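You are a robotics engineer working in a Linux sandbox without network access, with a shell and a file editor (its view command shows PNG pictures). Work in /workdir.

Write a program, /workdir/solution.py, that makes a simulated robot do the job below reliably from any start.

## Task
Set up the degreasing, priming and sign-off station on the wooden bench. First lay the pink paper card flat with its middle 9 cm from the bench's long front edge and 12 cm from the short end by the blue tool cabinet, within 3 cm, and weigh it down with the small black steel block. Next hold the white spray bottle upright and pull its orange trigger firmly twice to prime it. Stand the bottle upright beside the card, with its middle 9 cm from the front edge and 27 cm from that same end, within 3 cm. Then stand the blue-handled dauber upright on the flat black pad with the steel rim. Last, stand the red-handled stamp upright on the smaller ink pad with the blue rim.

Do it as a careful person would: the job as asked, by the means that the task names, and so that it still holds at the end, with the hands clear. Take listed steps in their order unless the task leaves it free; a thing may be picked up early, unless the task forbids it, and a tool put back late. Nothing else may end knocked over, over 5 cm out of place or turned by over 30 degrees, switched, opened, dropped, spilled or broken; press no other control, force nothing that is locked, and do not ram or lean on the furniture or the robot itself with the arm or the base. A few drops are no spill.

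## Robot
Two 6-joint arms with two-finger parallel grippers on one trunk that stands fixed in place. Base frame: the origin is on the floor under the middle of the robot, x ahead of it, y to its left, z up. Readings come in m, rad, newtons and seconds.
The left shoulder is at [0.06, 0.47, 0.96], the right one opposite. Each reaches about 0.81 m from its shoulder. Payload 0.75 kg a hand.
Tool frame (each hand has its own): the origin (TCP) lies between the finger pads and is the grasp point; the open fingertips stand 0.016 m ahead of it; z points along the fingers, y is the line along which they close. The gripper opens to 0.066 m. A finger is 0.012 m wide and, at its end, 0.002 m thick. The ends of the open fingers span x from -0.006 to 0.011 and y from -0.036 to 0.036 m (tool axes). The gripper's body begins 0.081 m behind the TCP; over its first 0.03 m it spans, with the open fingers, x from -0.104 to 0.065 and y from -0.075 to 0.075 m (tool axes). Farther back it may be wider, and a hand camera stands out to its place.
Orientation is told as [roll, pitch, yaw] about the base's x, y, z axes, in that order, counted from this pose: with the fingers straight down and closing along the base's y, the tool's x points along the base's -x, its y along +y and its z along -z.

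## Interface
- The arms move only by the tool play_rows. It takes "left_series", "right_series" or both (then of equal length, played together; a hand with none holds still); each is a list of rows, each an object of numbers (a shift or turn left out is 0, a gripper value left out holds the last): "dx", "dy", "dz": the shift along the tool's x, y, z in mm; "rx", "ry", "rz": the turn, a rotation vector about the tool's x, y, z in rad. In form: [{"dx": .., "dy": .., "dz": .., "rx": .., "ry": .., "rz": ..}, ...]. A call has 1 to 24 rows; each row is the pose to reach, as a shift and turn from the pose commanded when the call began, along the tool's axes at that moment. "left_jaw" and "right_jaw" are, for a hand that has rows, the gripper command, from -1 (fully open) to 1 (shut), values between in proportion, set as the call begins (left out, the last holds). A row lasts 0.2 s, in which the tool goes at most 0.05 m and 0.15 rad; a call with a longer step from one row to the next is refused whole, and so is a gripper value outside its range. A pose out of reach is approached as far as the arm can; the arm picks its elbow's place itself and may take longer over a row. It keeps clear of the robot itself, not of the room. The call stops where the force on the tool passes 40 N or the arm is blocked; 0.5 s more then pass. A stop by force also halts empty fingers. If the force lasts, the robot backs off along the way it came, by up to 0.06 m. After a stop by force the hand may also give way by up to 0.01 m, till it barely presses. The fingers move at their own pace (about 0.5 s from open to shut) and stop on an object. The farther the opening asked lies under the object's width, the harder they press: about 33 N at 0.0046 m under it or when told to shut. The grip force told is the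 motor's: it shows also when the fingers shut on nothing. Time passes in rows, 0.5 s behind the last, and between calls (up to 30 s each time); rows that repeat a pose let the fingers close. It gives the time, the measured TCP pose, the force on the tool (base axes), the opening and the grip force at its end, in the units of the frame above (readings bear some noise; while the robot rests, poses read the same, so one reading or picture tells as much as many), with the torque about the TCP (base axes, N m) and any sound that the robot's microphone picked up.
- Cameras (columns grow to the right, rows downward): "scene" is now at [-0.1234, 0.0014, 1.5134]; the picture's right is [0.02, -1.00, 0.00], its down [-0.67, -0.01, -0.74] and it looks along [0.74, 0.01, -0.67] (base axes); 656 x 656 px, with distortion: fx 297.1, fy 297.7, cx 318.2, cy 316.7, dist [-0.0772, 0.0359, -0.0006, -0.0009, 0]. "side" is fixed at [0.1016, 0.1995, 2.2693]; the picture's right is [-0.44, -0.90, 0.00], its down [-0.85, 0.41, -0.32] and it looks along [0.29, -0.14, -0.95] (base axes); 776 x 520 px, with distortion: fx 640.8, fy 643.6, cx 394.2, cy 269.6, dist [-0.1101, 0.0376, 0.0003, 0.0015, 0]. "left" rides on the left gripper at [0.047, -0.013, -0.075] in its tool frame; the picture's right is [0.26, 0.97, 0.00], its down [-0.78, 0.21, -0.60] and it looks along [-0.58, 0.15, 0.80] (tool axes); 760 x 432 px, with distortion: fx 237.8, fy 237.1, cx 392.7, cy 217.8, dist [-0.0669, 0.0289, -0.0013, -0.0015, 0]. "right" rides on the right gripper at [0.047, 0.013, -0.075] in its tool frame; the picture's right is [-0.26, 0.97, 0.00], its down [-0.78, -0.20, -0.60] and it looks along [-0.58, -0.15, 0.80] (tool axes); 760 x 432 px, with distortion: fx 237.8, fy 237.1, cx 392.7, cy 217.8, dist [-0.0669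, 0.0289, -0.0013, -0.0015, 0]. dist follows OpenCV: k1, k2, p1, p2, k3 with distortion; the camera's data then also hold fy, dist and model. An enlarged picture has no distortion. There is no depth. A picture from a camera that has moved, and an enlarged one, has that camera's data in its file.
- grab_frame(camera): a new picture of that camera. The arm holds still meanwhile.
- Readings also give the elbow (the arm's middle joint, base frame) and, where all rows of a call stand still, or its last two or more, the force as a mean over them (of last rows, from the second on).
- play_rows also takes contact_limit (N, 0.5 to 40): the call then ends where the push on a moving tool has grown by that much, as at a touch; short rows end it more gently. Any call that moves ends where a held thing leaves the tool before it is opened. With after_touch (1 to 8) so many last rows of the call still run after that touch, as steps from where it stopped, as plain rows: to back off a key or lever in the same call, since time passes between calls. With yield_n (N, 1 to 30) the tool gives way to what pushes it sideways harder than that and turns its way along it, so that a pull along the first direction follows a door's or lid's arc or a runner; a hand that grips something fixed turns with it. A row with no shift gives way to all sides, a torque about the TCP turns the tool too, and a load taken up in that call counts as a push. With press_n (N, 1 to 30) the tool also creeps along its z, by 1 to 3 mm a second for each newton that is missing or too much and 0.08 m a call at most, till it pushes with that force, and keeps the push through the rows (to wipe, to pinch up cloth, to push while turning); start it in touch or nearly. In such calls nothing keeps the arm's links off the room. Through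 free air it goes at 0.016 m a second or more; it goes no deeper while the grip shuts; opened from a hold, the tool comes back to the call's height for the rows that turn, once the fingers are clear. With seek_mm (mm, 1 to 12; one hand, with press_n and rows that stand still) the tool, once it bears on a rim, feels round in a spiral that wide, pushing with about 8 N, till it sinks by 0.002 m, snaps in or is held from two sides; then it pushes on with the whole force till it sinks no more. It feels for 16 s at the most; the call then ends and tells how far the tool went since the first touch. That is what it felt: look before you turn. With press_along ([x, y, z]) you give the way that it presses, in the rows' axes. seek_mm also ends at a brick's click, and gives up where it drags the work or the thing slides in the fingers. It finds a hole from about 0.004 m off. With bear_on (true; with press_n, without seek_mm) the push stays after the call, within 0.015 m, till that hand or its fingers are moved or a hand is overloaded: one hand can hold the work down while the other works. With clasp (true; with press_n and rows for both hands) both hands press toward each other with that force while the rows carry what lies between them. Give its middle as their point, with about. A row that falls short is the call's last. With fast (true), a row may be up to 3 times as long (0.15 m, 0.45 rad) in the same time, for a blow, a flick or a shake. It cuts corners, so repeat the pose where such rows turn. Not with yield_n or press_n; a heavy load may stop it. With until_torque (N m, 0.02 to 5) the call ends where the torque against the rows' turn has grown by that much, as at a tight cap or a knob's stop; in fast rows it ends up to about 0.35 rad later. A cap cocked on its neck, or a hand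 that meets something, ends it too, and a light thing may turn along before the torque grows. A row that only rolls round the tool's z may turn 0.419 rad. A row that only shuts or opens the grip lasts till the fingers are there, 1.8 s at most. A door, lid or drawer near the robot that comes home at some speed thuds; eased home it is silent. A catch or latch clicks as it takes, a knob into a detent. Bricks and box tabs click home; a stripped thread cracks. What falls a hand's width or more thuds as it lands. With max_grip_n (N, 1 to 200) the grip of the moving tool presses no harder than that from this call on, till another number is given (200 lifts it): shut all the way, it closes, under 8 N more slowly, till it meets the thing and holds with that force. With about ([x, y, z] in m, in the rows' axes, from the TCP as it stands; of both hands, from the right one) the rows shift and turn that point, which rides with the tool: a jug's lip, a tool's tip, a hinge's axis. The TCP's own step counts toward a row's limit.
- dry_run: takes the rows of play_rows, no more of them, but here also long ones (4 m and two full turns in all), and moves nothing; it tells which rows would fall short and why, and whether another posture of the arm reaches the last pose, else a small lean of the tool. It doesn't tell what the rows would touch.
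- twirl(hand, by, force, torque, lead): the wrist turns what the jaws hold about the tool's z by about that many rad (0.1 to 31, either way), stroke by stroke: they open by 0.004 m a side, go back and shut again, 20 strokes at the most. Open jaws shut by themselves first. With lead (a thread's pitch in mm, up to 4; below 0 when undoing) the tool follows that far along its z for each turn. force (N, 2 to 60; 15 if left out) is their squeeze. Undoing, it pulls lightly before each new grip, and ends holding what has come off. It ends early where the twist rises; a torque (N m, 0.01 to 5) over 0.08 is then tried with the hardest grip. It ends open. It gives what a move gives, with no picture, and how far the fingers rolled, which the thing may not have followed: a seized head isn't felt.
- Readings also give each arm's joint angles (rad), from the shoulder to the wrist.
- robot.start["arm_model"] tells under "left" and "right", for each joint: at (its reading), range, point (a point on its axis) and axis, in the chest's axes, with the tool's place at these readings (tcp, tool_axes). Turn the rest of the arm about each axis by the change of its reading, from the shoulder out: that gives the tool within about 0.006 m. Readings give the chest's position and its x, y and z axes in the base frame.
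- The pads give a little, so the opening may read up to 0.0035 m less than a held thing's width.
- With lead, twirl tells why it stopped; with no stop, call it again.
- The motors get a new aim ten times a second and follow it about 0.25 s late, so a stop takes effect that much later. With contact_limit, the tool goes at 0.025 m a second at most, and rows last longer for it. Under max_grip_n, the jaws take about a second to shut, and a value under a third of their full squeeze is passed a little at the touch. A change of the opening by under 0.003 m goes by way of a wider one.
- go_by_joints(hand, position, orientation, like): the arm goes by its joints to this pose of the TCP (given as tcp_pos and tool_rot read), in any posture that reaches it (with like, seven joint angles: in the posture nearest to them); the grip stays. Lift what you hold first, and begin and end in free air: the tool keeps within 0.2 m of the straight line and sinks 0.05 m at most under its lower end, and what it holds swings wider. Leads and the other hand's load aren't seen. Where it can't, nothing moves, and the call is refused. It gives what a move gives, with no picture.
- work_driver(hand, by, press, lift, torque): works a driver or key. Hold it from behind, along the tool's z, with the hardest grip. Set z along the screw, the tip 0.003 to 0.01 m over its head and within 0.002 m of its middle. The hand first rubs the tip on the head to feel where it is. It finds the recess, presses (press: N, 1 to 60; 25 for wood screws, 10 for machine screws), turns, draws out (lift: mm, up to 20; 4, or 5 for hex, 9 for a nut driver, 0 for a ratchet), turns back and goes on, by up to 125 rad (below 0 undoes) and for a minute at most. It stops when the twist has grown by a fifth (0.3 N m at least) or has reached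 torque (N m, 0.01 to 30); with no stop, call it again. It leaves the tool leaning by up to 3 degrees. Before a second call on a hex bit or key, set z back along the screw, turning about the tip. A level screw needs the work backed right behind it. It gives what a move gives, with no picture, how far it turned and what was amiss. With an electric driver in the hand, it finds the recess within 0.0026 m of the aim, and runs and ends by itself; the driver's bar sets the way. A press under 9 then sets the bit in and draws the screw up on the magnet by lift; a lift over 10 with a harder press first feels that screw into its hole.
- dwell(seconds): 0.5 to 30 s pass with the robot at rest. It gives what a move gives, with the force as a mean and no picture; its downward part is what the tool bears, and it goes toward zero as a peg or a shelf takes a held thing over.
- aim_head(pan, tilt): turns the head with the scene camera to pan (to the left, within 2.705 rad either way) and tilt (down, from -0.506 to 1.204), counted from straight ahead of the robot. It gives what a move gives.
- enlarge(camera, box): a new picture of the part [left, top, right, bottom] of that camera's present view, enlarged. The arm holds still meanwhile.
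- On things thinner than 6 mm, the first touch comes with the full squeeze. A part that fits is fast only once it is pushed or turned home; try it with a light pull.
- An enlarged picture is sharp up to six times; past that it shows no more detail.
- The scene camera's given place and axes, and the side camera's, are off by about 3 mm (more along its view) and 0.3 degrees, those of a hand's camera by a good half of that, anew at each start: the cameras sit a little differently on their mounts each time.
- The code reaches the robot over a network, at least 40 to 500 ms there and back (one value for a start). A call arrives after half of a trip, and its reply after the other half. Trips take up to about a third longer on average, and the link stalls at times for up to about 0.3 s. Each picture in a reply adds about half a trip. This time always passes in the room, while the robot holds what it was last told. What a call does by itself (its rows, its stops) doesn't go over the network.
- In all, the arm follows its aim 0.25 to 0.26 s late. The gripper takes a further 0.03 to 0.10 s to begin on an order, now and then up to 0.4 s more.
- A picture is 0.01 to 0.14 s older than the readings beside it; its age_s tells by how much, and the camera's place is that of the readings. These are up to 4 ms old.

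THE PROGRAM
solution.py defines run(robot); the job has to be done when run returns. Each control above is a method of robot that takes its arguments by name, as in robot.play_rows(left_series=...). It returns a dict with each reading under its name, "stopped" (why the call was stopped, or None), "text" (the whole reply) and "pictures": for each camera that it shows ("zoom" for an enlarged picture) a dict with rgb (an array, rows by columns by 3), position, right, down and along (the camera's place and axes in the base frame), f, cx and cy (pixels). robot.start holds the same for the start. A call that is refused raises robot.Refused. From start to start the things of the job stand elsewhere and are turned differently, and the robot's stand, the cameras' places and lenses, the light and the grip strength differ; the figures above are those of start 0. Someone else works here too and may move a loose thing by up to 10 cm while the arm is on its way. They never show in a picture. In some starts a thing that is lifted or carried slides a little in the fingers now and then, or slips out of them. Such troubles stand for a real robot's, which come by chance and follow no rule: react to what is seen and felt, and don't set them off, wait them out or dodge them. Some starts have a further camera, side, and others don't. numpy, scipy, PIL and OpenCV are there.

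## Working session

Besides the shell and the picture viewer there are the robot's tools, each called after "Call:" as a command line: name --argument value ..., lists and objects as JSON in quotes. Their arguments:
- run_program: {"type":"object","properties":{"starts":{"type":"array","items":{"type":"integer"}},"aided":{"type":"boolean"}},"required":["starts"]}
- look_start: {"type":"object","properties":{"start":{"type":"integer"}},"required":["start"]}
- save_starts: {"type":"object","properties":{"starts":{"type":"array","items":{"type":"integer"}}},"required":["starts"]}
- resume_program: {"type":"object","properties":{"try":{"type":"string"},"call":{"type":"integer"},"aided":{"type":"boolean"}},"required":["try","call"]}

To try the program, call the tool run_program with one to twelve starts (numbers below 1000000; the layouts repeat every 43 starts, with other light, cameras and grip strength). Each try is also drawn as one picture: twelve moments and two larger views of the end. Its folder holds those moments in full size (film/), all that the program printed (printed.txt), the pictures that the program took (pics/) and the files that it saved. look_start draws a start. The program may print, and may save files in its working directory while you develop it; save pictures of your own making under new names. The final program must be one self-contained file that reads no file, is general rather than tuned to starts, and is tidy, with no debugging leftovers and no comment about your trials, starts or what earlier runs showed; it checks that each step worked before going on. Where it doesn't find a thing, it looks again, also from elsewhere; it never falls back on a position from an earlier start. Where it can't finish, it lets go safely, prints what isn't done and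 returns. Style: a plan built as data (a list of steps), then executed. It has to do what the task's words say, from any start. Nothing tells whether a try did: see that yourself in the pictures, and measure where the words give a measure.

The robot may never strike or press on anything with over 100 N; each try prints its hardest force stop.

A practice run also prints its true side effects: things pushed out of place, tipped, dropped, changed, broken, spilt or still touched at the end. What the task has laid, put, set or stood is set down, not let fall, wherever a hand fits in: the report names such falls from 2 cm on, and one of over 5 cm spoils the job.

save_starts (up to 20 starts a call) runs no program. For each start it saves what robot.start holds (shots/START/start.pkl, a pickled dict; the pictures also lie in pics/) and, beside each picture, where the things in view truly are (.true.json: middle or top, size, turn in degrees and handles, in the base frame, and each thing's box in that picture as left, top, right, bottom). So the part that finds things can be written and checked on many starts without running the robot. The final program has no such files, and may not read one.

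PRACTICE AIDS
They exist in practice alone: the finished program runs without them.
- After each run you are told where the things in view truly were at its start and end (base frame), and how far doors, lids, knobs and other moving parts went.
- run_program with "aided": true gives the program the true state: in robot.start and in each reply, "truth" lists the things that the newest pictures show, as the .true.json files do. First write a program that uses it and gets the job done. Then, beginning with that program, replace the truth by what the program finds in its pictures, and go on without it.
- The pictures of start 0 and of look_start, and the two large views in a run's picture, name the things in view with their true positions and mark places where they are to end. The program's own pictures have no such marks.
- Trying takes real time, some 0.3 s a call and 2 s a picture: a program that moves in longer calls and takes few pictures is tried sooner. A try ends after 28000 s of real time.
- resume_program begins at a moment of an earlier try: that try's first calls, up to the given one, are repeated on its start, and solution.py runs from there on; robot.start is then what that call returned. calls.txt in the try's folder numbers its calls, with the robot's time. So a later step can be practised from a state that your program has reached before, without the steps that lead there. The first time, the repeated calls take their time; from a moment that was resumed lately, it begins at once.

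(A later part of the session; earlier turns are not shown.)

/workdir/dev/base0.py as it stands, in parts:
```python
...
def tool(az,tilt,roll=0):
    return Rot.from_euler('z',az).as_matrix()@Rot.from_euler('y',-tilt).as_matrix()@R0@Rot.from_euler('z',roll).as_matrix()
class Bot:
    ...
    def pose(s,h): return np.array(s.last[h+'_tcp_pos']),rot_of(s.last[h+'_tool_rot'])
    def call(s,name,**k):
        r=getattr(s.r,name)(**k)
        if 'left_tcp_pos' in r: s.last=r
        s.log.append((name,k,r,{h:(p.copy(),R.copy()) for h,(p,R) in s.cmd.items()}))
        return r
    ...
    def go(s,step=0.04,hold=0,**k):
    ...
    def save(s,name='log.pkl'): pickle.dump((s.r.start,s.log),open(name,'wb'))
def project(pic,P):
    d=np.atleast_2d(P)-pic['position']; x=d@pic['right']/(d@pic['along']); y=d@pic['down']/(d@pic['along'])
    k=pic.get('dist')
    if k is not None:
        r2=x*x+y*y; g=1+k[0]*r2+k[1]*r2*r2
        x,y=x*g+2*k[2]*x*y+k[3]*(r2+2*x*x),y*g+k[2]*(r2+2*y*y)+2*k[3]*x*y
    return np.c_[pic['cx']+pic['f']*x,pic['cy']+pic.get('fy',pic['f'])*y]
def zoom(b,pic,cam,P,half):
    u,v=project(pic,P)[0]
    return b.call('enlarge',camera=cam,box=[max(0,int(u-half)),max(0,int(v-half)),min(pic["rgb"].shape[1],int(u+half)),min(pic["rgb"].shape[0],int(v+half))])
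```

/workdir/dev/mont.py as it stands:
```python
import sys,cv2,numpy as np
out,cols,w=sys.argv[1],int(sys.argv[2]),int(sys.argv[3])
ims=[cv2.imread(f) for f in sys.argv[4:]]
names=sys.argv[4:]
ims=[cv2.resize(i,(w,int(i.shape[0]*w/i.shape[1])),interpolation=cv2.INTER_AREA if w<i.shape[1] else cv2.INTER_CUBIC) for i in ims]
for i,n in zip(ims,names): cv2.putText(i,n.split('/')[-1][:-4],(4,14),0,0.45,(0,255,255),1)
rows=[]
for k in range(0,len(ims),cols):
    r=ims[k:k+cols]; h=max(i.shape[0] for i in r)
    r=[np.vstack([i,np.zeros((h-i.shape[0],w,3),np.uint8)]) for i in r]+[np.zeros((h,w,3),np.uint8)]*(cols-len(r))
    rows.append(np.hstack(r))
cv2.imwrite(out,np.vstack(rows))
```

View /workdir/m.png

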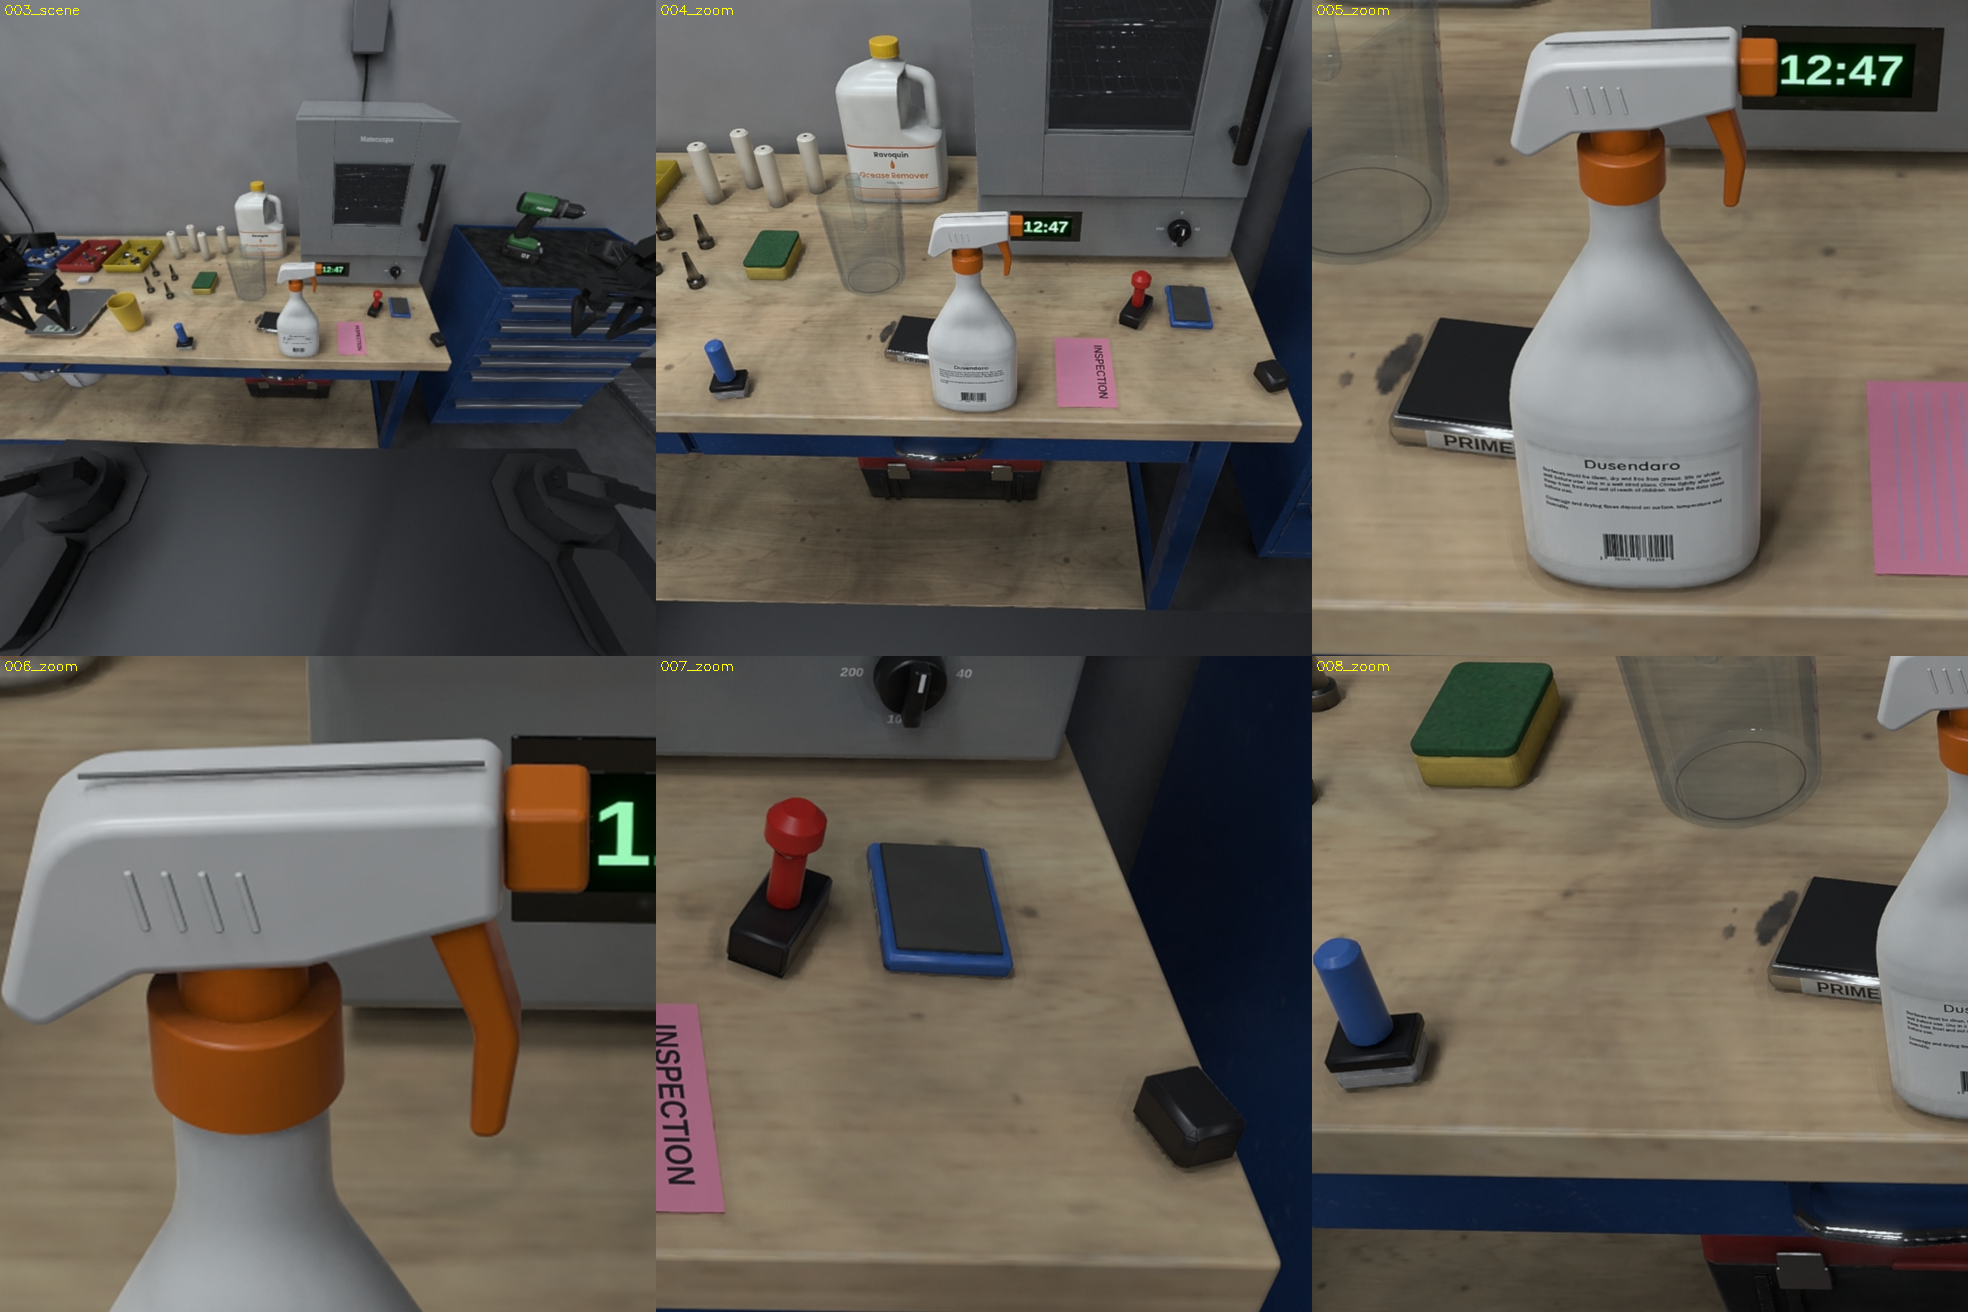

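```bash
cd /workdir/runs/005_start0/pics; ls *.png | tr '\n' ' '; Z=($(ls *zoom.png)); R=($(ls *right.png)); rm /workdir/m.png; python3 ../../../dev/mont.py /workdir/m.png 3 520 ${Z[1]} ${Z[2]} ${Z[3]} ${Z[4]} ${Z[7]} ${Z[9]} ${R[4]} ${R[6]} ${R[9]}
```

```text
000_left.png 000_right.png 000_scene.png 000_side.png 002_scene.png 003_zoom.png 005_zoom.png 006_right.png 009_zoom.png 010_right.png 012_zoom.png 013_right.png 016_zoom.png 017_right.png 019_zoom.png 020_right.png 022_zoom.png 023_right.png 026_zoom.png 027_right.png 029_zoom.png 030_right.png 032_zoom.png 033_right.png 
```

View /workdir/m.png

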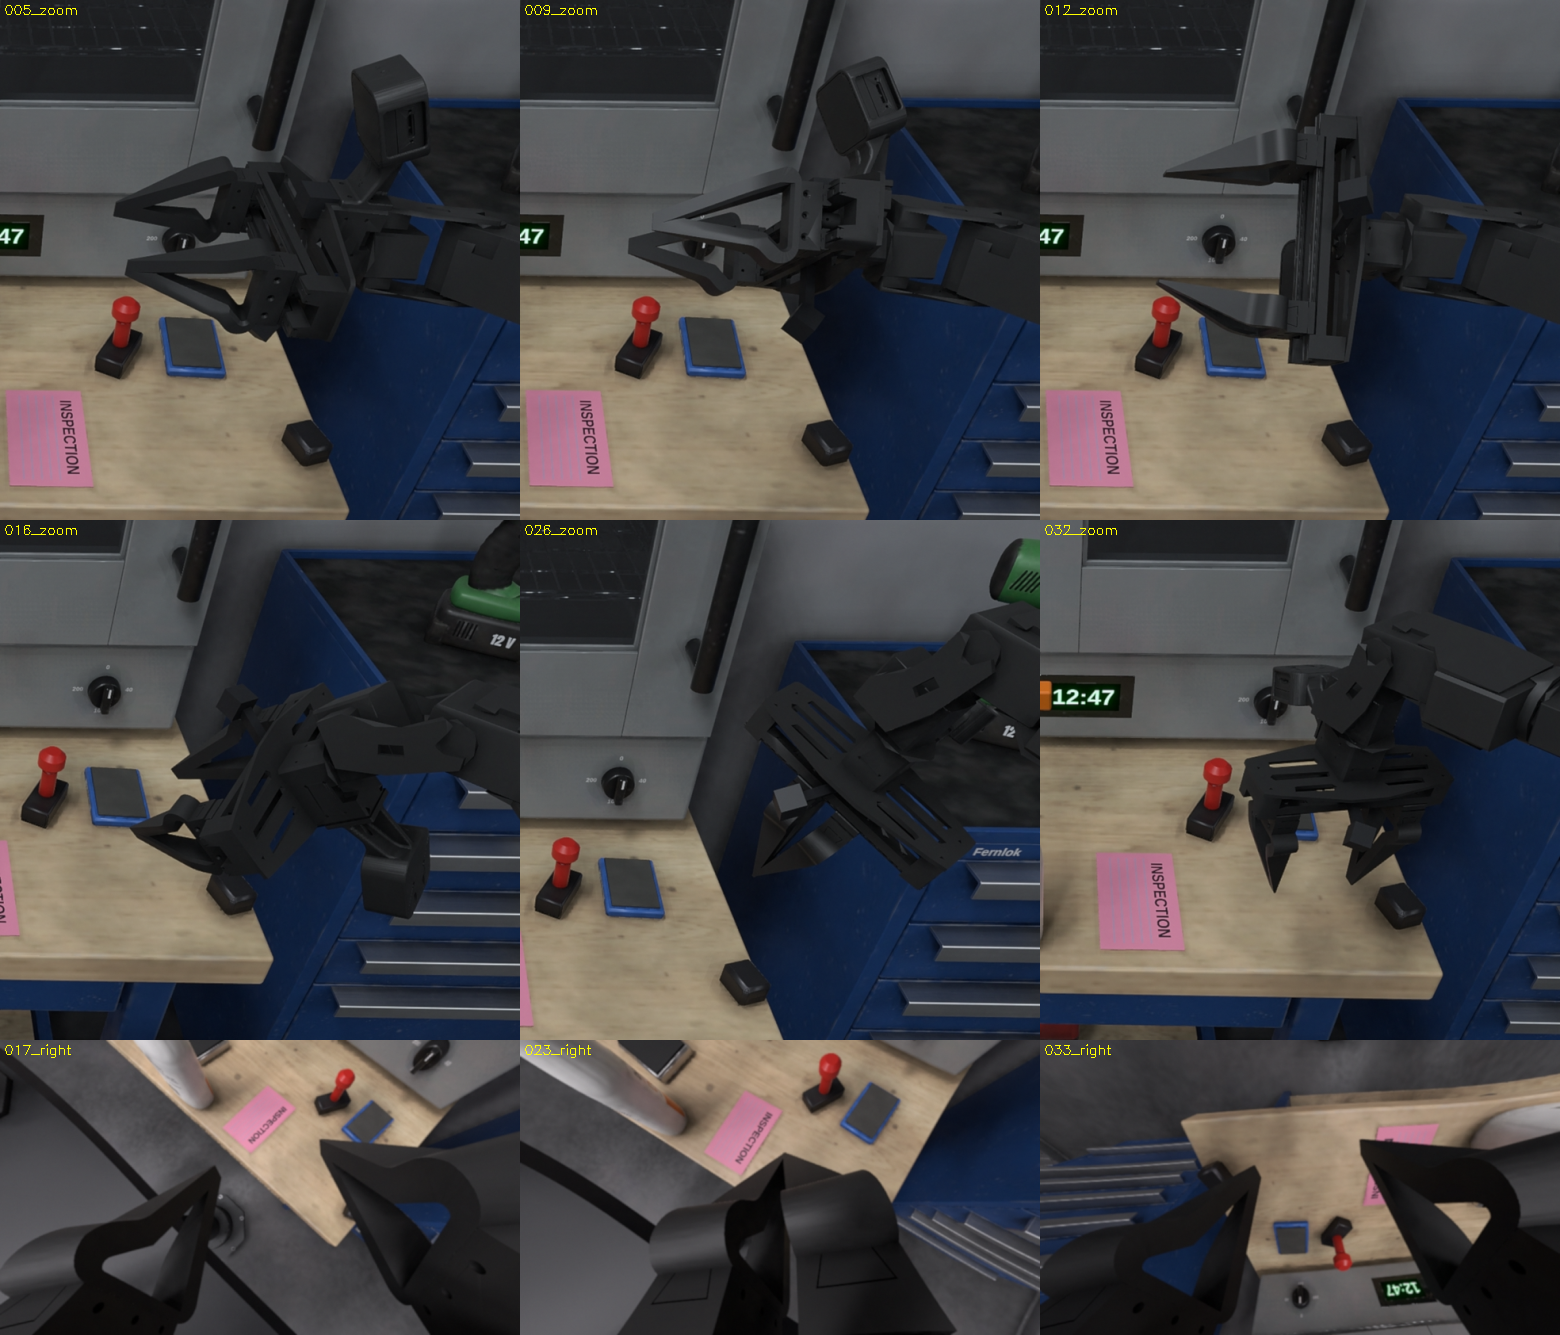

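```bash
cd /workdir; cat > dev/err1.py <<'E'
import sys; sys.path.insert(0,'dev')
from base0 import *
from scipy.optimize import least_squares
import itertools
np.set_printoptions(suppress=True,linewidth=200)
for s in range(0,24):
  st=pickle.load(open(f'shots/{s}/start.pkl','rb'))
  for cam in ('right','scene'):
    pic=st['pictures'][cam]; T=json.load(open(f'shots/{s}/pics/000_{cam}.true.json'))['things']
    H,W=pic['rgb'].shape[:2]
    obs=[]
    for t in T:
        if t['name'] in('index card','ink pad','primer pad','setting block') and 'box' in t:
            b=t['box']
            if b[0]<=0 or b[1]<=0 or b[2]>=W-1 or b[3]>=H-1: continue
            C=np.array(list(itertools.product((-.5,.5),repeat=3)))*t['size']
            obs.append((Rot.from_euler('z',t['yaw'],degrees=True).apply(C)+t['centre'],np.array(b)))
    if len(obs)<2: continue
    piv=np.array(st['right_tcp_pos']) if cam=='right' else pic['position']
    def f(x):
        R=Rot.from_rotvec(x[:3]); q=dict(pic)
        for k in('right','down','along'): q[k]=R.apply(pic[k])
        q['position']=piv+R.apply(pic['position']-piv)+x[3:]
        r=[]
        for C,b in obs:
            u=project(q,C); r+=list(np.r_[u.min(0),u.max(0)]-b)
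        return np.r_[r,x[3:]*60]
    o=least_squares(f,np.zeros(6),loss='soft_l1')
    if cam=='right': print(s,cam,len(obs),'rot',np.degrees(o.x[:3]).round(1),'tr',(o.x[3:]*1000).round(1),'res',np.abs(o.fun).mean().round(2), np.abs(f(np.zeros(6))).mean().round(1))
E
python3 dev/err1.py
```

```text
0 right 3 rot [-0.1  5.2  0.9] tr [ 3.9  1.  14.8] res 3.27 6.9
1 right 3 rot [ 1.4  1.3 -2.7] tr [-6.2 -9.   8.6] res 1.88 6.1
2 right 3 rot [-0.7 -1.  -1. ] tr [-2.8  2.3  5.4] res 0.81 2.5
3 right 3 rot [0.8 0.5 0.8] tr [-4.1  7.  -1.3] res 0.65 5.1
4 right 3 rot [-0.2 -7.1 -1.5] tr [-34.5  -6.4   5.1] res 1.53 7.9
5 right 3 rot [ 0.9  1.3 -0.7] tr [-11.8   0.2   3.1] res 1.1 4.4
6 right 4 rot [ 1.2 -7.9  2.6] tr [-25.7  -8.8 -11.8] res 6.87 11.1
7 right 4 rot [-1.6 -3.2  0.4] tr [-1.3 -3.1  0.7] res 4.59 10.0
8 right 2 rot [-0.1 -2.  -0.2] tr [-6.3 13.6  4.8] res 0.4 4.7
9 right 3 rot [-5.2 -2.8  4.1] tr [ 1.1 13.1 -2.1] res 0.97 6.4
10 right 4 rot [ 2.5 -1.3 -1.5] tr [-11.2  -2.   -7.5] res 4.91 7.2
11 right 3 rot [ 0.3 -1.1  2.8] tr [-7.  10.9  0.9] res 0.8 6.2
12 right 3 rot [-1.3 -0.5  0.2] tr [-5.5 12.6 -1.8] res 0.87 2.5
13 right 2 rot [-2.  -1.1  2.7] tr [-2.   0.1 -3.1] res 0.54 1.8
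14 right 3 rot [-0.6  0.3  4.8] tr [-6.4  3.9 -0.7] res 0.57 6.1
15 right 2 rot [-2.8 -4.2 -4.2] tr [-2.2  6.3 -0.9] res 0.49 9.5
16 right 3 rot [-1.3 -0.8  1. ] tr [-7.4  5.6 -0.6] res 0.75 1.8
17 right 4 rot [ 2.9 -1.1 -0.5] tr [-4.1 -2.9  0.5] res 3.69 7.8
18 right 3 rot [ 4.  -2.4  1.7] tr [-11.5 -26.8  -9.3] res 6.54 7.4
19 right 4 rot [ 3.2 -0.8 -2.3] tr [ -5.3 -15.3   1.6] res 8.16 11.2
20 right 4 rot [ 3.   3.  -2.3] tr [-0.6 -4.5  2.8] res 3.84 7.7
21 right 3 rot [ 7.1 -0.8  4.5] tr [-21.9 -43.3  12.9] res 1.22 3.9
22 right 3 rot [-1.3 -0.   0.7] tr [-5.6 -1.6  0.3] res 1.05 2.0
23 right 3 rot [-1.6 -1.5  1.7] tr [-4.6 -2.5 -3. ] res 0.68 2.0
```

```bash
cd /workdir; cat > dev/ov1.py <<'E'
import sys; sys.path.insert(0,'dev')
from base0 import *
import itertools
boxes={'oven':((.33,.75),(.035,.415),(0,.53)),'handle':((.255,.33),(.05,.08),(.19,.44)),'dial':((.30,.33),(.09,.13),(.05,.095)),
'cab':((.20,.72),(-.75,-.08),(-.5,.10)),'jug':((.24,.39),(.53,.65),(0,.145)),'cup':((.083,.157),(.873,.947),(0,.1)),'sponge':((.275,.365),(.72,.78),(0,.032)),'can':((.5,.62),(.51,.67),(0,.27))}
out=[]
for s,cam in((7,'side'),(6,'side'),(9,'scene'),(2,'side')):
    st=pickle.load(open(f'shots/{s}/start.pkl','rb')); pic=st['pictures'][cam]
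    T={t['name']:t for f in('scene','side') for t in json.load(open(f'shots/{s}/pics/000_{f}.true.json'))['things']}
    o=np.array(T['fitting bench top']['top'])-[.35,1.2,0]
    im=cv2.resize(pic['rgb'][:,:,::-1],None,fx=2,fy=2,interpolation=cv2.INTER_CUBIC)
    for n,b in boxes.items():
        C=np.array(list(itertools.product(*b)))+o
        for i in range(8):
            for k in(1,2,4):
                if i&k==0:
                    u=project(pic,np.linspace(C[i],C[i|k],10))*2+.5
                    cv2.polylines(im,[u.astype(np.int32)],False,(0,255,0),1,cv2.LINE_AA)
    c=project(pic,o+[.3,.25,.15])[0]*2
    x0=int(np.clip(c[0]-450,0,im.shape[1]-900)); y0=int(np.clip(c[1]-330,0,im.shape[0]-660))
    out.append(im[y0:y0+660,x0:x0+900])
cv2.imwrite('m.png',np.vstack([np.hstack(out[:2]),np.hstack(out[2:])]))
E
python3 dev/ov1.py
```

```text
(no output)
```

View /workdir/m.png

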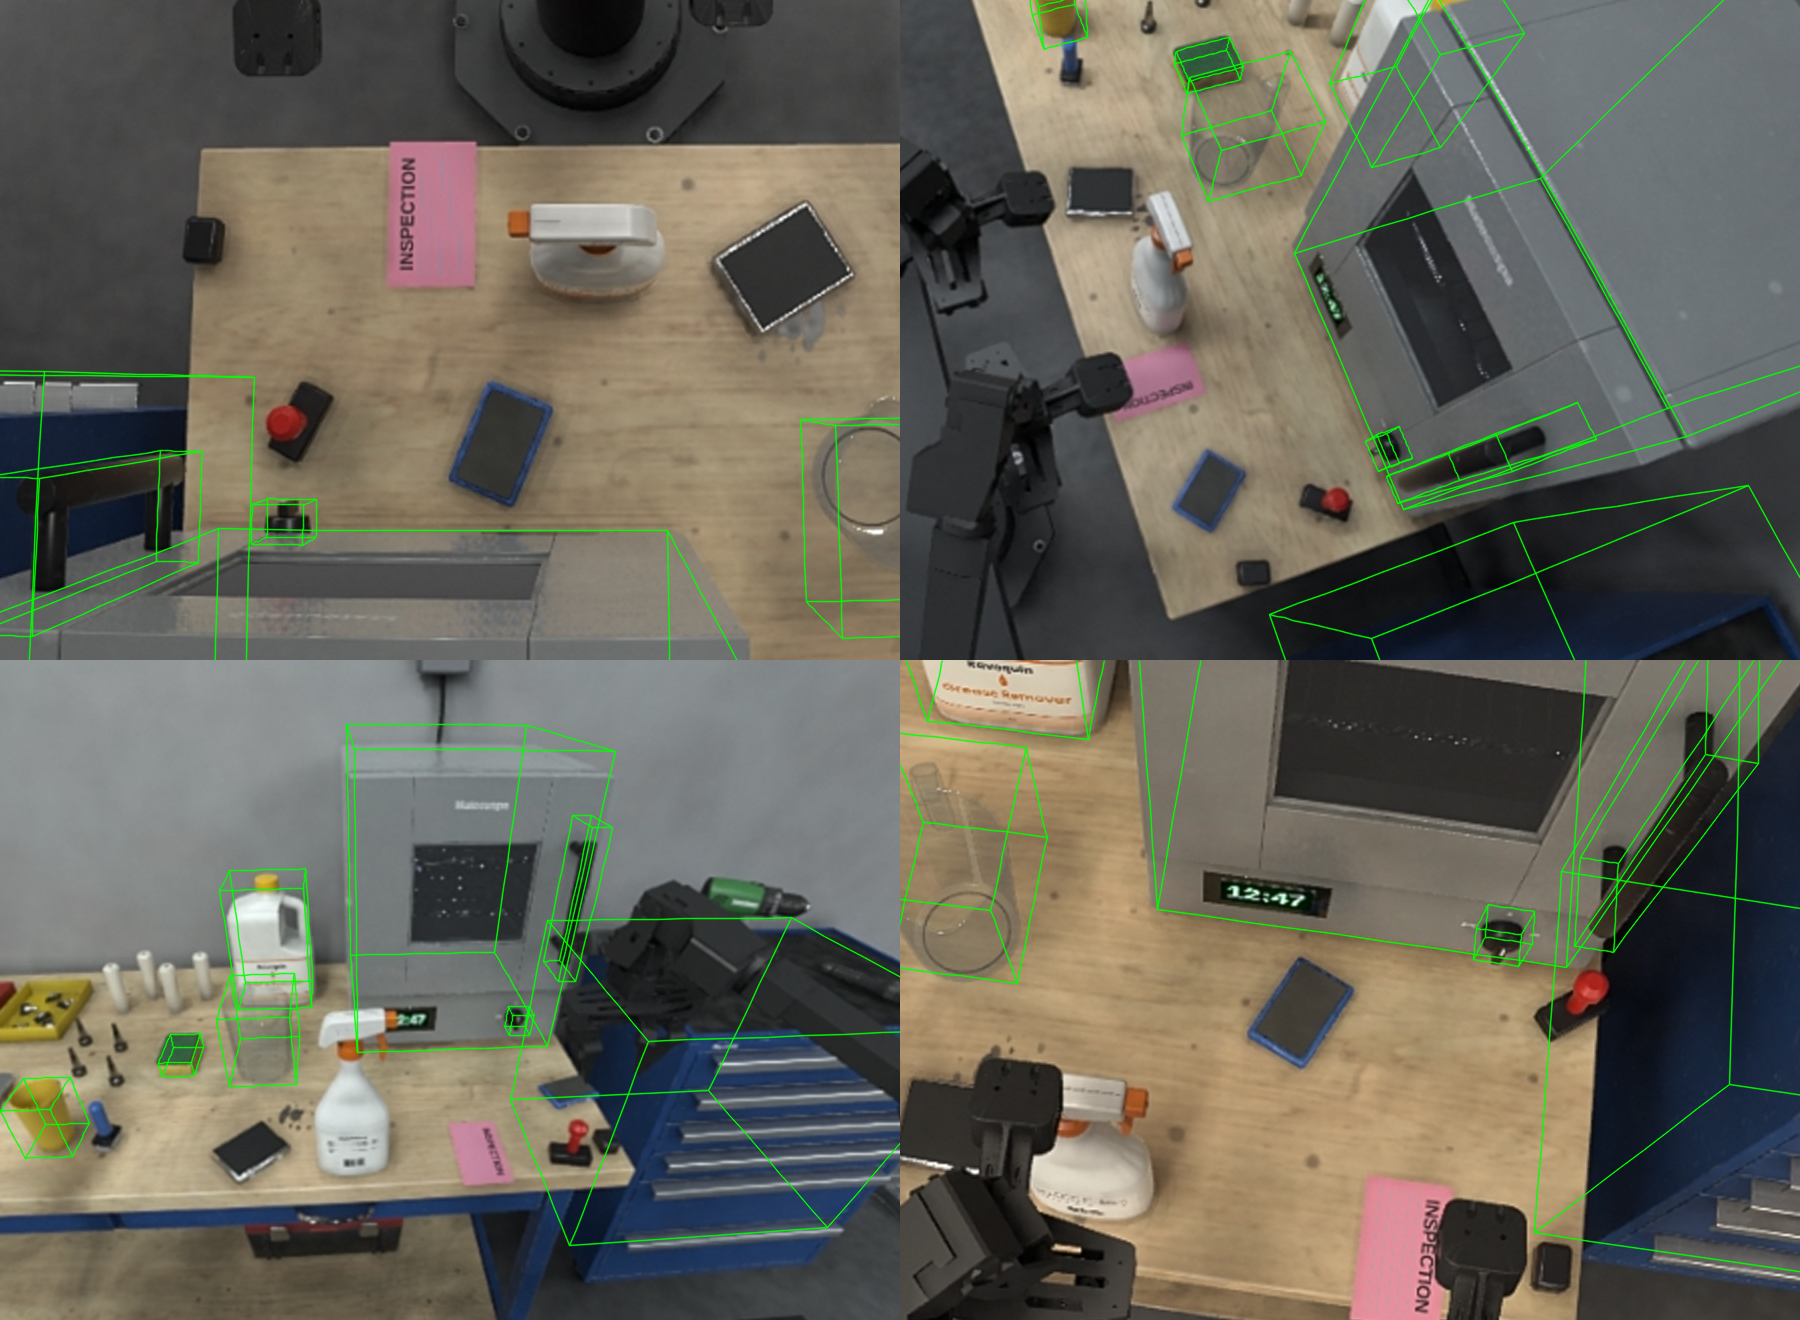

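```bash
cd /workdir; cat > dev/kin0.py <<'E'
L1,L2,L3,OFF=0.3059,0.3,0.1997,0.1974
def Rz(a): return Rot.from_euler('z',a).as_matrix()
def Ry(a): return Rot.from_euler('y',a).as_matrix()
def mir(h): return np.diag([1.,-1. if h=='left' else 1.,1.])
S=np.array([.06,-.47,.96])
def fk(h,q):
    R=Rz(q[0])@Ry(q[1]+q[2])@Rz(q[3])@Ry(q[4])@Rz(q[5])
    a,b=q[1]+OFF,q[1]+q[2]
    p=S+Rz(q[0])@np.array([L1*np.sin(a)+L2*np.sin(b),0,L1*np.cos(a)+L2*np.cos(b)])+L3*R[:,2]
    M=mir(h); return M@p,M@R@M
def ik(h,p,R):
    M=mir(h); p=M@p; R=M@R@M
    W=p-L3*R[:,2]-S; d=np.linalg.norm(W)
    if d>0.6: return None
    q1=np.arctan2(W[1],W[0]); e=np.arctan2(np.hypot(W[0],W[1]),W[2])
    a=e-np.arccos((L1*L1+d*d-L2*L2)/(2*L1*d)); b=e+np.arccos((L2*L2+d*d-L1*L1)/(2*L2*d))
    w=Rot.from_matrix((Rz(q1)@Ry(b)).T@R).as_euler('ZYZ')
    return np.r_[q1,a-OFF,b-a+OFF,w]
def qof(r,h): return np.delete(r[h+'_joint angles'],2)
def goq(b,h,p,R,**k):
    q0=ik(h,*b.cmd[h]); q1=ik(h,np.array(p),R)
    if q1 is None or abs(q1[5])>3.0 or q1[4]<0.15 or q1[4]>2.15: print('skip',q1); return None
    n=1
    while True:
        P=[fk(h,q0+(q1-q0)*i/n) for i in range(n+1)]
        if all(np.linalg.norm(u[0]-v[0])<.045 and Rot.from_matrix(u[1].T@v[1]).magnitude()<.14 for u,v in zip(P,P[1:])): break
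        n+=1
    P=P[1:]
    for i in range(0,len(P),24):
        rows=[b.rows(h,*u,1)[0] for u in P[i:i+24]]
        b.cmd[h]=P[i:i+24][-1]
        r=b.call('play_rows',**{h+'_series':rows},**k)
    p,R=b.pose(h)
    print(h,'cmd',b.cmd[h][0].round(3),'err',((p-b.cmd[h][0])*1000).round(1),np.degrees(Rot.from_matrix(R@b.cmd[h][1].T).as_rotvec()).round(1),'fk',((fk(h,qof(r,h))[0]-p)*1000).round(1),r['stopped'],[k for k in r if 'reach' in k])
    return r
E
cat dev/base0.py dev/kin0.py > solution.py; cat >> solution.py <<'E'
def run(robot):
    b=Bot(robot); D=np.radians
    T={t['name']:t for t in robot.start['truth']}
    o=np.array(T['fitting bench top']['top'])-[.35,1.2,0]
    b.go(left=(np.array([0.22,0.52,1.15]),tool(0,0)),right=(np.array([0.22,-0.56,1.15]),tool(0,0)))
    r=b.call('grab_frame',camera='scene'); sc=r['pictures']['scene']
    T.update({t['name']:t for t in r['truth']})
    f=sc['f']/297
    zoom(b,sc,'scene',o+[.15,.38,0.05],160*f)
    for y in(.12,.4,.68): zoom(b,sc,'scene',o+[.12,y,0],66*f)
    def shot(h,p,az,tilt,roll,**k):
        p=o+p; a0=np.arctan2(p[1]-(.47 if h=='left' else -.47),p[0]-.06)
        if goq(b,h,p,tool(a0+D(az),D(tilt),D(roll)),**k):
            pic=b.call('grab_frame',camera=h)['pictures'][h]
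    shot('right',[.0,.05,.16],0,20,0)
    shot('right',[.05,.05,.11],0,20,0)
    shot('right',[.08,.1,.11],10,45,0)
    shot('right',[.05,.1,.11],10,30,60)
    shot('right',[.0,.05,.2],0,30,160)
    shot('right',[.1,.1,.12],0,35,165)
    shot('right',[.15,.1,.11],20,45,165)
    shot('right',[.15,.1,.10],20,45,165,right_jaw=0.4)
    shot('right',[.05,.05,.2],0,45,-160,right_jaw=-1)
    shot('right',[.15,.1,.11],-20,55,-165)
    shot('right',[.05,.05,.2],0,45,0)
    shot('left',[.05,.72,.13],0,20,0)
    shot('left',[.05,.72,.2],0,35,-160)
    shot('left',[.09,.72,.11],0,45,-160)
    shot('left',[.06,.62,.21],-30,70,-160)
    shot('left',[.06,.56,.21],-30,80,-170)
    shot('left',[.06,.56,.21],-30,80,0)
    b.save()
E
```

```text
(no output)
```

Call:
run_program --starts '[1,2,3]' --aided true

```text
start 1: the program ran to its end; ended at 59 s after 41 calls; force stops 0; side effects: none; picture: runs/006_start1/film.png
truly, at the start (base frame, m): index card middle [0.453, -0.12, 0.901], turned 180.0 degrees; fitting bench top top [0.73, 0.8, 0.9], turned -90.0 degrees; setting block middle [0.468, -0.384, 0.912], turned 99.0 degrees; spray bottle middle [0.42, 0.026, 1.035], turned 90.0 degrees; spray bottle trigger middle [0.42, -0.01, 1.125], turned to -0.0 degrees (shut 0.0, open 20.0); primer dauber middle [0.415, 0.284, 0.942], turned -39.0 degrees; primer pad middle [0.425, 0.164, 0.909], turned 166.0 degrees; rubber stamp middle [0.541, -0.332, 0.939], turned -132.0 degrees; ink pad middle [0.641, -0.298, 0.907], turned 49.0 degrees; plastic cup middle [0.5, 0.51, 0.95], turned 180.0 degrees; kitchen scale tare button middle [0.464, 0.675, 0.919], slid to -0.0 (shut 0.0, open 0.002); adhesive nozzle middle [0.64, 0.455, 0.93], turned 180.0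 degrees; adhesive nozzle middle [0.67, 0.535, 0.93], turned 180.0 degrees; kitchen scale middle [0.55, 0.73, 0.909], turned -90.0 degrees; sponge middle [0.7, 0.35, 0.916]; adhesive nozzle middle [0.745, 0.48, 0.93], turned 180.0 degrees
truly, at the end (base frame, m): index card middle [0.453, -0.12, 0.901], turned 180.0 degrees; fitting bench top top [0.73, 0.8, 0.9], turned -90.0 degrees; setting block middle [0.468, -0.384, 0.912], turned 99.0 degrees; spray bottle middle [0.42, 0.026, 1.035], turned 90.0 degrees; spray bottle trigger middle [0.42, -0.01, 1.125], turned to -0.0 degrees (shut 0.0, open 20.0); primer dauber middle [0.415, 0.284, 0.942], turned -39.0 degrees; primer pad middle [0.425, 0.164, 0.909], turned 166.0 degrees; rubber stamp middle [0.541, -0.332, 0.939], turned -132.0 degrees; ink pad middle [0.641, -0.298, 0.907], turned 49.0 degrees; measuring jug middle [0.68, 0.19, 0.972], turned 20.0 degrees; warming oven heat dial middle [0.694, -0.29, 0.972], turned to -0.0 degrees (shut 0.0, open 270.0); warming oven door middle [0.711, -0.184, 1.215], turned to 0.0 degrees (shut 0.0, open 110.0); sponge middle [0.7, 0.35, 0.916]; right fitting bench drawer middle [0.597, 0.061, 0.777], slid to 0.0 (shut 0.0, open 0.465); plastic cup middle [0.5, 0.51, 0.95], turned 180.0 degrees; adhesive nozzle middle [0.64, 0.455, 0.93], turned 180.0 degrees
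truly, parts that move: spray bottle trigger turns from 0 (shut) to 20 (open) degrees: -0 at the start, -0 to -0 on the way, -0 at the end; kitchen scale tare button slides from 0 (shut) to 2 (open) mm: -0 at the start, -0 to -0 on the way, -0 at the end; warming oven heat dial turns from 0 (shut) to 270 (open) degrees: -0 at the start, -0 to -0 on the way, -0 at the end; warming oven door turns from 0 (shut) to 110 (open) degrees: 0 at the start, 0 to 0 on the way, 0 at the end; right fitting bench drawer slides from 0 (shut) to 465 (open) mm: 0 at the start, 0 to 0 on the way, 0 at the end
left cmd [0.22 0.52 1.15] err mm [ 2.6 -0.1 -0.1] rot [-0.2 -0.2 -0.2] F [8.9, 1.1, 7.2] gap 0.0662 0.1 stop None t 2.7
right cmd [ 0.22 -0.56  1.15] err mm [-2.7  0.7 -4. ] rot [0.8 0.1 0.1] F [-7.1, 3.7, -9.0] gap 0.066 0.1 stop None t 2.7
right cmd [ 0.38 -0.35  1.06] err [-1.1 -1.2  5.2] [ 0.7 -0.4 -0.2] fk [ 0.6 -0.2 -0.3] None []
right cmd [ 0.43 -0.35  1.01] err [-4.8  0.6  0.9] [0.5 0.5 0.1] fk [ 0.1  0.1 -0.3] None []
right cmd [ 0.46 -0.3   1.01] err [ 1.3 -0.3 -6.9] [ 0.1  1.5 -0.1] fk [ 0.5 -0.  -0.3] None []
right cmd [ 0.43 -0.3   1.01] err [-0.9 -0.6 -9.1] [0.2 1.2 0.1] fk [ 0.   0.3 -0.5] None []
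right cmd [ 0.38 -0.35  1.1 ] err [ 0.3  0.6 -9.6] [0.1 1.2 0.3] fk [0.5 0.6 0.5] None []
right cmd [ 0.48 -0.3   1.02] err [-4.8 -3.2  1.2] [ 0.5  0.4 -0.2] fk [ 0.7  0.5 -0.1] None []
right cmd [ 0.53 -0.3   1.01] err [-4.9  0.9 -1.1] [0.3 0.8 0.2] fk [ 0.8 -0.3  0.8] None []
right cmd [ 0.53 -0.3   1.  ] err [-0.1 -0.   5.6] [ 0.5 -0.2 -0. ] fk [ 0.7 -0.1  0.4] None []
right cmd [ 0.43 -0.35  1.1 ] err [ 2.8 -0.  -5.1] [ 0.5  0.9 -0.2] fk [ 0.6  0.  -0.1] None []
right cmd [ 0.53 -0.3   1.01] err [-1.9 -2.1  0.5] [ 0.5  0.6 -0.4] fk [ 0.2  0.1 -0.7] None []
right cmd [ 0.43 -0.35  1.1 ] err [ 3.1  1.  -5.1] [0.2 0.7 0.4] fk [0.2 0.2 0.2] None []
left cmd [0.43 0.32 1.03] err [-0.4  2.5  5.6] [ 0.4 -0.6  0.2] fk [ 0.   0.1 -0.4] None []
left cmd [0.43 0.32 1.1 ] err [ 1.5 -0.8 -6.2] [ 0.7  0.6 -0.4] fk [0.4 0.1 0.1] None []
left cmd [0.47 0.32 1.01] err [-1.1 -0.   8. ] [ 0.1 -0.5 -0.1] fk [ 0.3 -0.1  0.3] None []
left cmd [0.44 0.22 1.11] err [-3.1  1.  -1.7] [ 1.  -0.1  0.2] fk [0.3 0.1 0.4] None []
left cmd [0.44 0.16 1.11] err [-1.2  3.4 -1.2] [ 1.1 -0.3  0.5] fk [ 0.4 -0.2  0.4] None []
left cmd [0.44 0.16 1.11] err [-0.8  0.8  0.1] [ 0.4 -0.1  0.3] fk [ 0.7 -0.3 -0.5] None []

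start 2: the program ran to its end; ended at 62 s after 41 calls; force stops 0; side effects: none; picture: runs/006_start2/film.png
truly, at the start (base frame, m): index card middle [0.427, -0.094, 0.901], turned -180.0 degrees; fitting bench top top [0.73, 0.95, 0.9], turned -90.0 degrees; setting block middle [0.43, -0.22, 0.912], turned -180.0 degrees; spray bottle middle [0.446, 0.175, 1.035], turned 90.0 degrees; spray bottle trigger middle [0.446, 0.139, 1.125], turned to -0.0 degrees (shut 0.0, open 20.0); primer dauber middle [0.42, 0.398, 0.942], turned 171.0 degrees; primer pad middle [0.478, 0.306, 0.909], turned 89.0 degrees; rubber stamp middle [0.666, -0.221, 0.939], turned 128.0 degrees; ink pad middle [0.63, 0.02, 0.907], turned -25.0 degrees; warming oven door middle [0.711, -0.034, 1.215], turned to 0.0 degrees (shut 0.0, open 110.0); measuring jug middle [0.68, 0.34, 0.972], turned 20.0 degrees
truly, at the end (base frame, m): index card middle [0.427, -0.094, 0.901], turned -180.0 degrees; fitting bench top top [0.73, 0.95, 0.9], turned -90.0 degrees; setting block middle [0.43, -0.22, 0.912], turned -180.0 degrees; spray bottle middle [0.446, 0.175, 1.035], turned 90.0 degrees; spray bottle trigger middle [0.446, 0.139, 1.125], turned to -0.0 degrees (shut 0.0, open 20.0); primer dauber middle [0.42, 0.398, 0.942], turned 171.0 degrees; primer pad middle [0.478, 0.306, 0.909], turned 89.0 degrees; rubber stamp middle [0.666, -0.221, 0.939], turned 128.0 degrees; ink pad middle [0.63, 0.02, 0.907], turned -25.0 degrees; measuring jug middle [0.68, 0.34, 0.972], turned 20.0 degrees; warming oven heat dial middle [0.694, -0.14, 0.972], turned to -0.0 degrees (shut 0.0, open 270.0); warming oven door middle [0.711, -0.034, 1.215], turned to 0.0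 degrees (shut 0.0, open 110.0); sponge middle [0.7, 0.5, 0.916]; right fitting bench drawer middle [0.597, 0.211, 0.777], slid to 0.0 (shut 0.0, open 0.465); plastic cup middle [0.5, 0.66, 0.95], turned -180.0 degrees; adhesive nozzle middle [0.64, 0.605, 0.93], turned -180.0 degrees
truly, parts that move: spray bottle trigger turns from 0 (shut) to 20 (open) degrees: -0 at the start, -0 to -0 on the way, -0 at the end; warming oven door turns from 0 (shut) to 110 (open) degrees: 0 at the start, 0 to 0 on the way, 0 at the end; warming oven heat dial turns from 0 (shut) to 270 (open) degrees: -0 at the start, -0 to -0 on the way, -0 at the end; right fitting bench drawer slides from 0 (shut) to 465 (open) mm: 0 at the start, 0 to 0 on the way, 0 at the end
left cmd [0.22 0.52 1.15] err mm [ 1.9  2.  -0.8] rot [-0.9  0.2 -0.2] F [8.5, 2.1, 10.3] gap 0.0659 0.1 stop None t 3.1
right cmd [ 0.22 -0.56  1.15] err mm [-2.4  4.2 -2.7] rot [1.4 0.4 0.2] F [-6.4, 4.0, -10.5] gap 0.066 0.0 stop None t 3.1
right cmd [ 0.38 -0.2   1.06] err [ 0.4 -3.5  2.4] [0.1 0.3 0. ] fk [0.5 0.2 0.3] None []
right cmd [ 0.43 -0.2   1.01] err [-3.7  0.3  1.3] [0.3 0.4 0.3] fk [0.6 0.2 0.8] None []
right cmd [ 0.46 -0.15  1.01] err [0.1 2.  1.7] [0.3 0.5 0.3] fk [ 0.7 -0.2 -0.2] None []
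right cmd [ 0.43 -0.15  1.01] err [-1.4 -3.7  0.4] [ 0.6  0.1 -0. ] fk [ 0.5 -0.1 -0.1] None []
right cmd [ 0.38 -0.2   1.1 ] err [ 3.2  1.4 -4.7] [-0.1  0.6  0.1] fk [ 0.6 -0.2 -0.2] None []
right cmd [ 0.48 -0.15  1.02] err [-5.1 -0.6  0.2] [-0.   0.6  0.1] fk [0.5 0.2 0.4] None []
right cmd [ 0.53 -0.15  1.01] err [-6.  -0.6  0.5] [-0.2  0.7  0.1] fk [ 0.3  0.5 -0.3] None []
right cmd [ 0.53 -0.15  1.  ] err [-1.7  1.1  8.2] [ 0.6 -0.4  0.3] fk [ 0.4 -0.1  0.2] None []
right cmd [ 0.43 -0.2   1.1 ] err [ 3.3  0.4 -5.7] [ 0.3  1.  -0.4] fk [ 0.7 -0.2 -0.2] None []
right cmd [ 0.53 -0.15  1.01] err [-3.6 -4.7  3.1] [ 0.4  0.6 -0.5] fk [ 0.   0.3 -0.4] None []
right cmd [ 0.43 -0.2   1.1 ] err [ 3.2  2.  -6. ] [-0.4  0.4  0.4] fk [0.4 0.3 0.3] None []
left cmd [0.43 0.47 1.03] err [-0.6 -0.6  2.6] [-0.9 -0.1  0.1] fk [ 0.7 -0.1  0.6] None []
left cmd [0.43 0.47 1.1 ] err [ 0.2  1.  -6. ] [-0.4  1.1 -0.4] fk [0.4 0.3 0.6] None []
left cmd [0.47 0.47 1.01] err [-0.9 -0.7  3.8] [-0.7 -0.2  0.2] fk [0.7 0.1 0.9] None []
left cmd [0.44 0.37 1.11] err [ 1.3  1.5 -7.9] [-0.6  1.4  0.3] fk [ 0.2 -0.2  0.4] None []
left cmd [0.44 0.31 1.11] err [-0.4  4.7  6.8] [-0.  -0.6  0.5] fk [0.4 0.2 0.1] None []
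left cmd [0.44 0.31 1.11] err [-0.9  1.3  2.9] [-0.8 -0.   0. ] fk [ 0.2  0.2 -0.5] None []

start 3: the program ran to its end; ended at 52 s after 41 calls; force stops 0; side effects: none; picture: runs/006_start3/film.png
truly, at the start (base frame, m): index card middle [0.433, -0.183, 0.901], turned -180.0 degrees; fitting bench top top [0.73, 0.85, 0.9], turned -90.0 degrees; setting block middle [0.434, -0.329, 0.912], turned 13.0 degrees; spray bottle middle [0.415, -0.012, 1.035], turned 90.0 degrees; spray bottle trigger middle [0.415, -0.048, 1.125], turned to -0.0 degrees (shut 0.0, open 20.0); primer dauber middle [0.428, 0.43, 0.942], turned -35.0 degrees; primer pad middle [0.413, 0.222, 0.909], turned -87.0 degrees; rubber stamp middle [0.428, -0.265, 0.939], turned -10.0 degrees; ink pad middle [0.64, -0.232, 0.907], turned 170.0 degrees; warming oven door middle [0.711, -0.134, 1.215], turned to 0.0 degrees (shut 0.0, open 110.0); warming oven heat dial middle [0.694, -0.24, 0.972], turned to -0.0 degrees (shut 0.0, open 270.0)
truly, at the end (base frame, m): index card middle [0.433, -0.183, 0.901], turned -180.0 degrees; fitting bench top top [0.73, 0.85, 0.9], turned -90.0 degrees; setting block middle [0.434, -0.329, 0.912], turned 13.0 degrees; spray bottle middle [0.415, -0.012, 1.035], turned 90.0 degrees; spray bottle trigger middle [0.415, -0.048, 1.125], turned to -0.0 degrees (shut 0.0, open 20.0); primer dauber middle [0.428, 0.43, 0.942], turned -35.0 degrees; primer pad middle [0.413, 0.222, 0.909], turned -87.0 degrees; rubber stamp middle [0.428, -0.265, 0.939], turned -11.0 degrees; ink pad middle [0.64, -0.232, 0.907], turned 170.0 degrees; measuring jug middle [0.68, 0.24, 0.972], turned 20.0 degrees; warming oven heat dial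 middle [0.694, -0.24, 0.972], turned to -0.0 degrees (shut 0.0, open 270.0); warming oven door middle [0.711, -0.134, 1.215], turned to 0.0 degrees (shut 0.0, open 110.0); sponge middle [0.7, 0.4, 0.916]; plastic cup middle [0.5, 0.56, 0.95], turned -180.0 degrees; right fitting bench drawer middle [0.597, 0.111, 0.777], slid to 0.0 (shut 0.0, open 0.465); adhesive nozzle middle [0.64, 0.505, 0.93], turned -180.0 degrees
truly, parts that move: spray bottle trigger turns from 0 (shut) to 20 (open) degrees: -0 at the start, -0 to -0 on the way, -0 at the end; warming oven door turns from 0 (shut) to 110 (open) degrees: 0 at the start, 0 to 0 on the way, 0 at the end; warming oven heat dial turns from 0 (shut) to 270 (open) degrees: -0 at the start, -0 to -0 on the way, -0 at the end; kitchen scale tare button slides from 0 (shut) to 2 (open) mm: -0 at the start, -0 to -0 on the way, -0 at the end; right fitting bench drawer slides from 0 (shut) to 465 (open) mm: 0 at the start, 0 to 0 on the way, 0 at the end
left cmd [0.22 0.52 1.15] err mm [ 1.6  2.1 -4.4] rot [-1.1  0.  -0.3] F [3.2, 1.6, 3.7] gap 0.0658 0.0 stop None t 2.9
right cmd [ 0.22 -0.56  1.15] err mm [-3.2  1.8 -3.7] rot [0.8 0.  0. ] F [-6.6, 4.0, -7.7] gap 0.0661 0.1 stop None t 2.9
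right cmd [ 0.38 -0.3   1.06] err [-2.4 -3.5  6.1] [ 0.5 -0.2 -0.3] fk [ 0.3  0.1 -0.4] None []
right cmd [ 0.43 -0.3   1.01] err [-5.6  0.2  2.3] [0.1 0.1 0.1] fk [0.1 0.2 0.2] None []
right cmd [ 0.46 -0.25  1.01] err [-1.1  1.8 -2.8] [-0.1  0.9  0.5] fk [ 0.5 -0.   0.7] None []
right cmd [ 0.43 -0.25  1.01] err [-1.3 -1.4 -1. ] [-0.   0.2  0.2] fk [0.2 0.  0.2] None []
right cmd [ 0.38 -0.3   1.1 ] err [ 0.5  0.  -9.1] [-0.2  1.   0.3] fk [ 0.4  0.3 -0.1] None []
right cmd [ 0.48 -0.25  1.02] err [-4.3 -1.1 -0.8] [-0.1  0.4  0.4] fk [0.5 0.4 0.1] None []
right cmd [ 0.53 -0.25  1.01] err [-4.  -0.2 -0.5] [-0.   0.9  0.2] fk [0.6 0.3 0.3] None []
right cmd [ 0.53 -0.25  1.  ] err [0.7 0.1 4.3] [ 0.3 -0.2 -0.1] fk [ 0.2  0.  -0.5] None []
right cmd [ 0.43 -0.3   1.1 ] err [ 3.2  1.1 -4.1] [ 0.3  0.8 -0.4] fk [0.4 0.3 0.6] None []
right cmd [ 0.53 -0.25  1.01] err [-3.9 -3.8  0.2] [ 0.5  0.5 -0.6] fk [ 0.7 -0.4  0. ] None []
right cmd [ 0.43 -0.3   1.1 ] err [ 3.5  1.1 -5.8] [-0.5  0.4  0.5] fk [ 0.3  0.4 -0.1] None []
left cmd [0.43 0.37 1.03] err [-0.2  4.   4.8] [-0.7 -0.2 -0. ] fk [ 0.   0.1 -0. ] None []
left cmd [0.43 0.37 1.1 ] err [ 1.9  1.7 -7.4] [-0.5  1.2 -0.5] fk [ 0.5  0.4 -0.4] None []
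left cmd [0.47 0.37 1.01] err [-1.  -0.6  4.6] [-1.1  0.1 -0.1] fk [ 0.4 -0.3  0.1] None []
left cmd [0.44 0.27 1.11] err [ 0.7  1.2 -9.8] [-0.2  1.7  0. ] fk [0.4 0.  0.3] None []
left cmd [0.44 0.21 1.11] err [-0.9  4.5  3.2] [-0.1 -0.6  0.3] fk [ 0.3 -0.7  0. ] None []
left cmd [0.44 0.21 1.11] err [-0.8  2.7  2.4] [-0.9  0.4  0.3] fk [-0.1 -0.6 -0.3] None []
```

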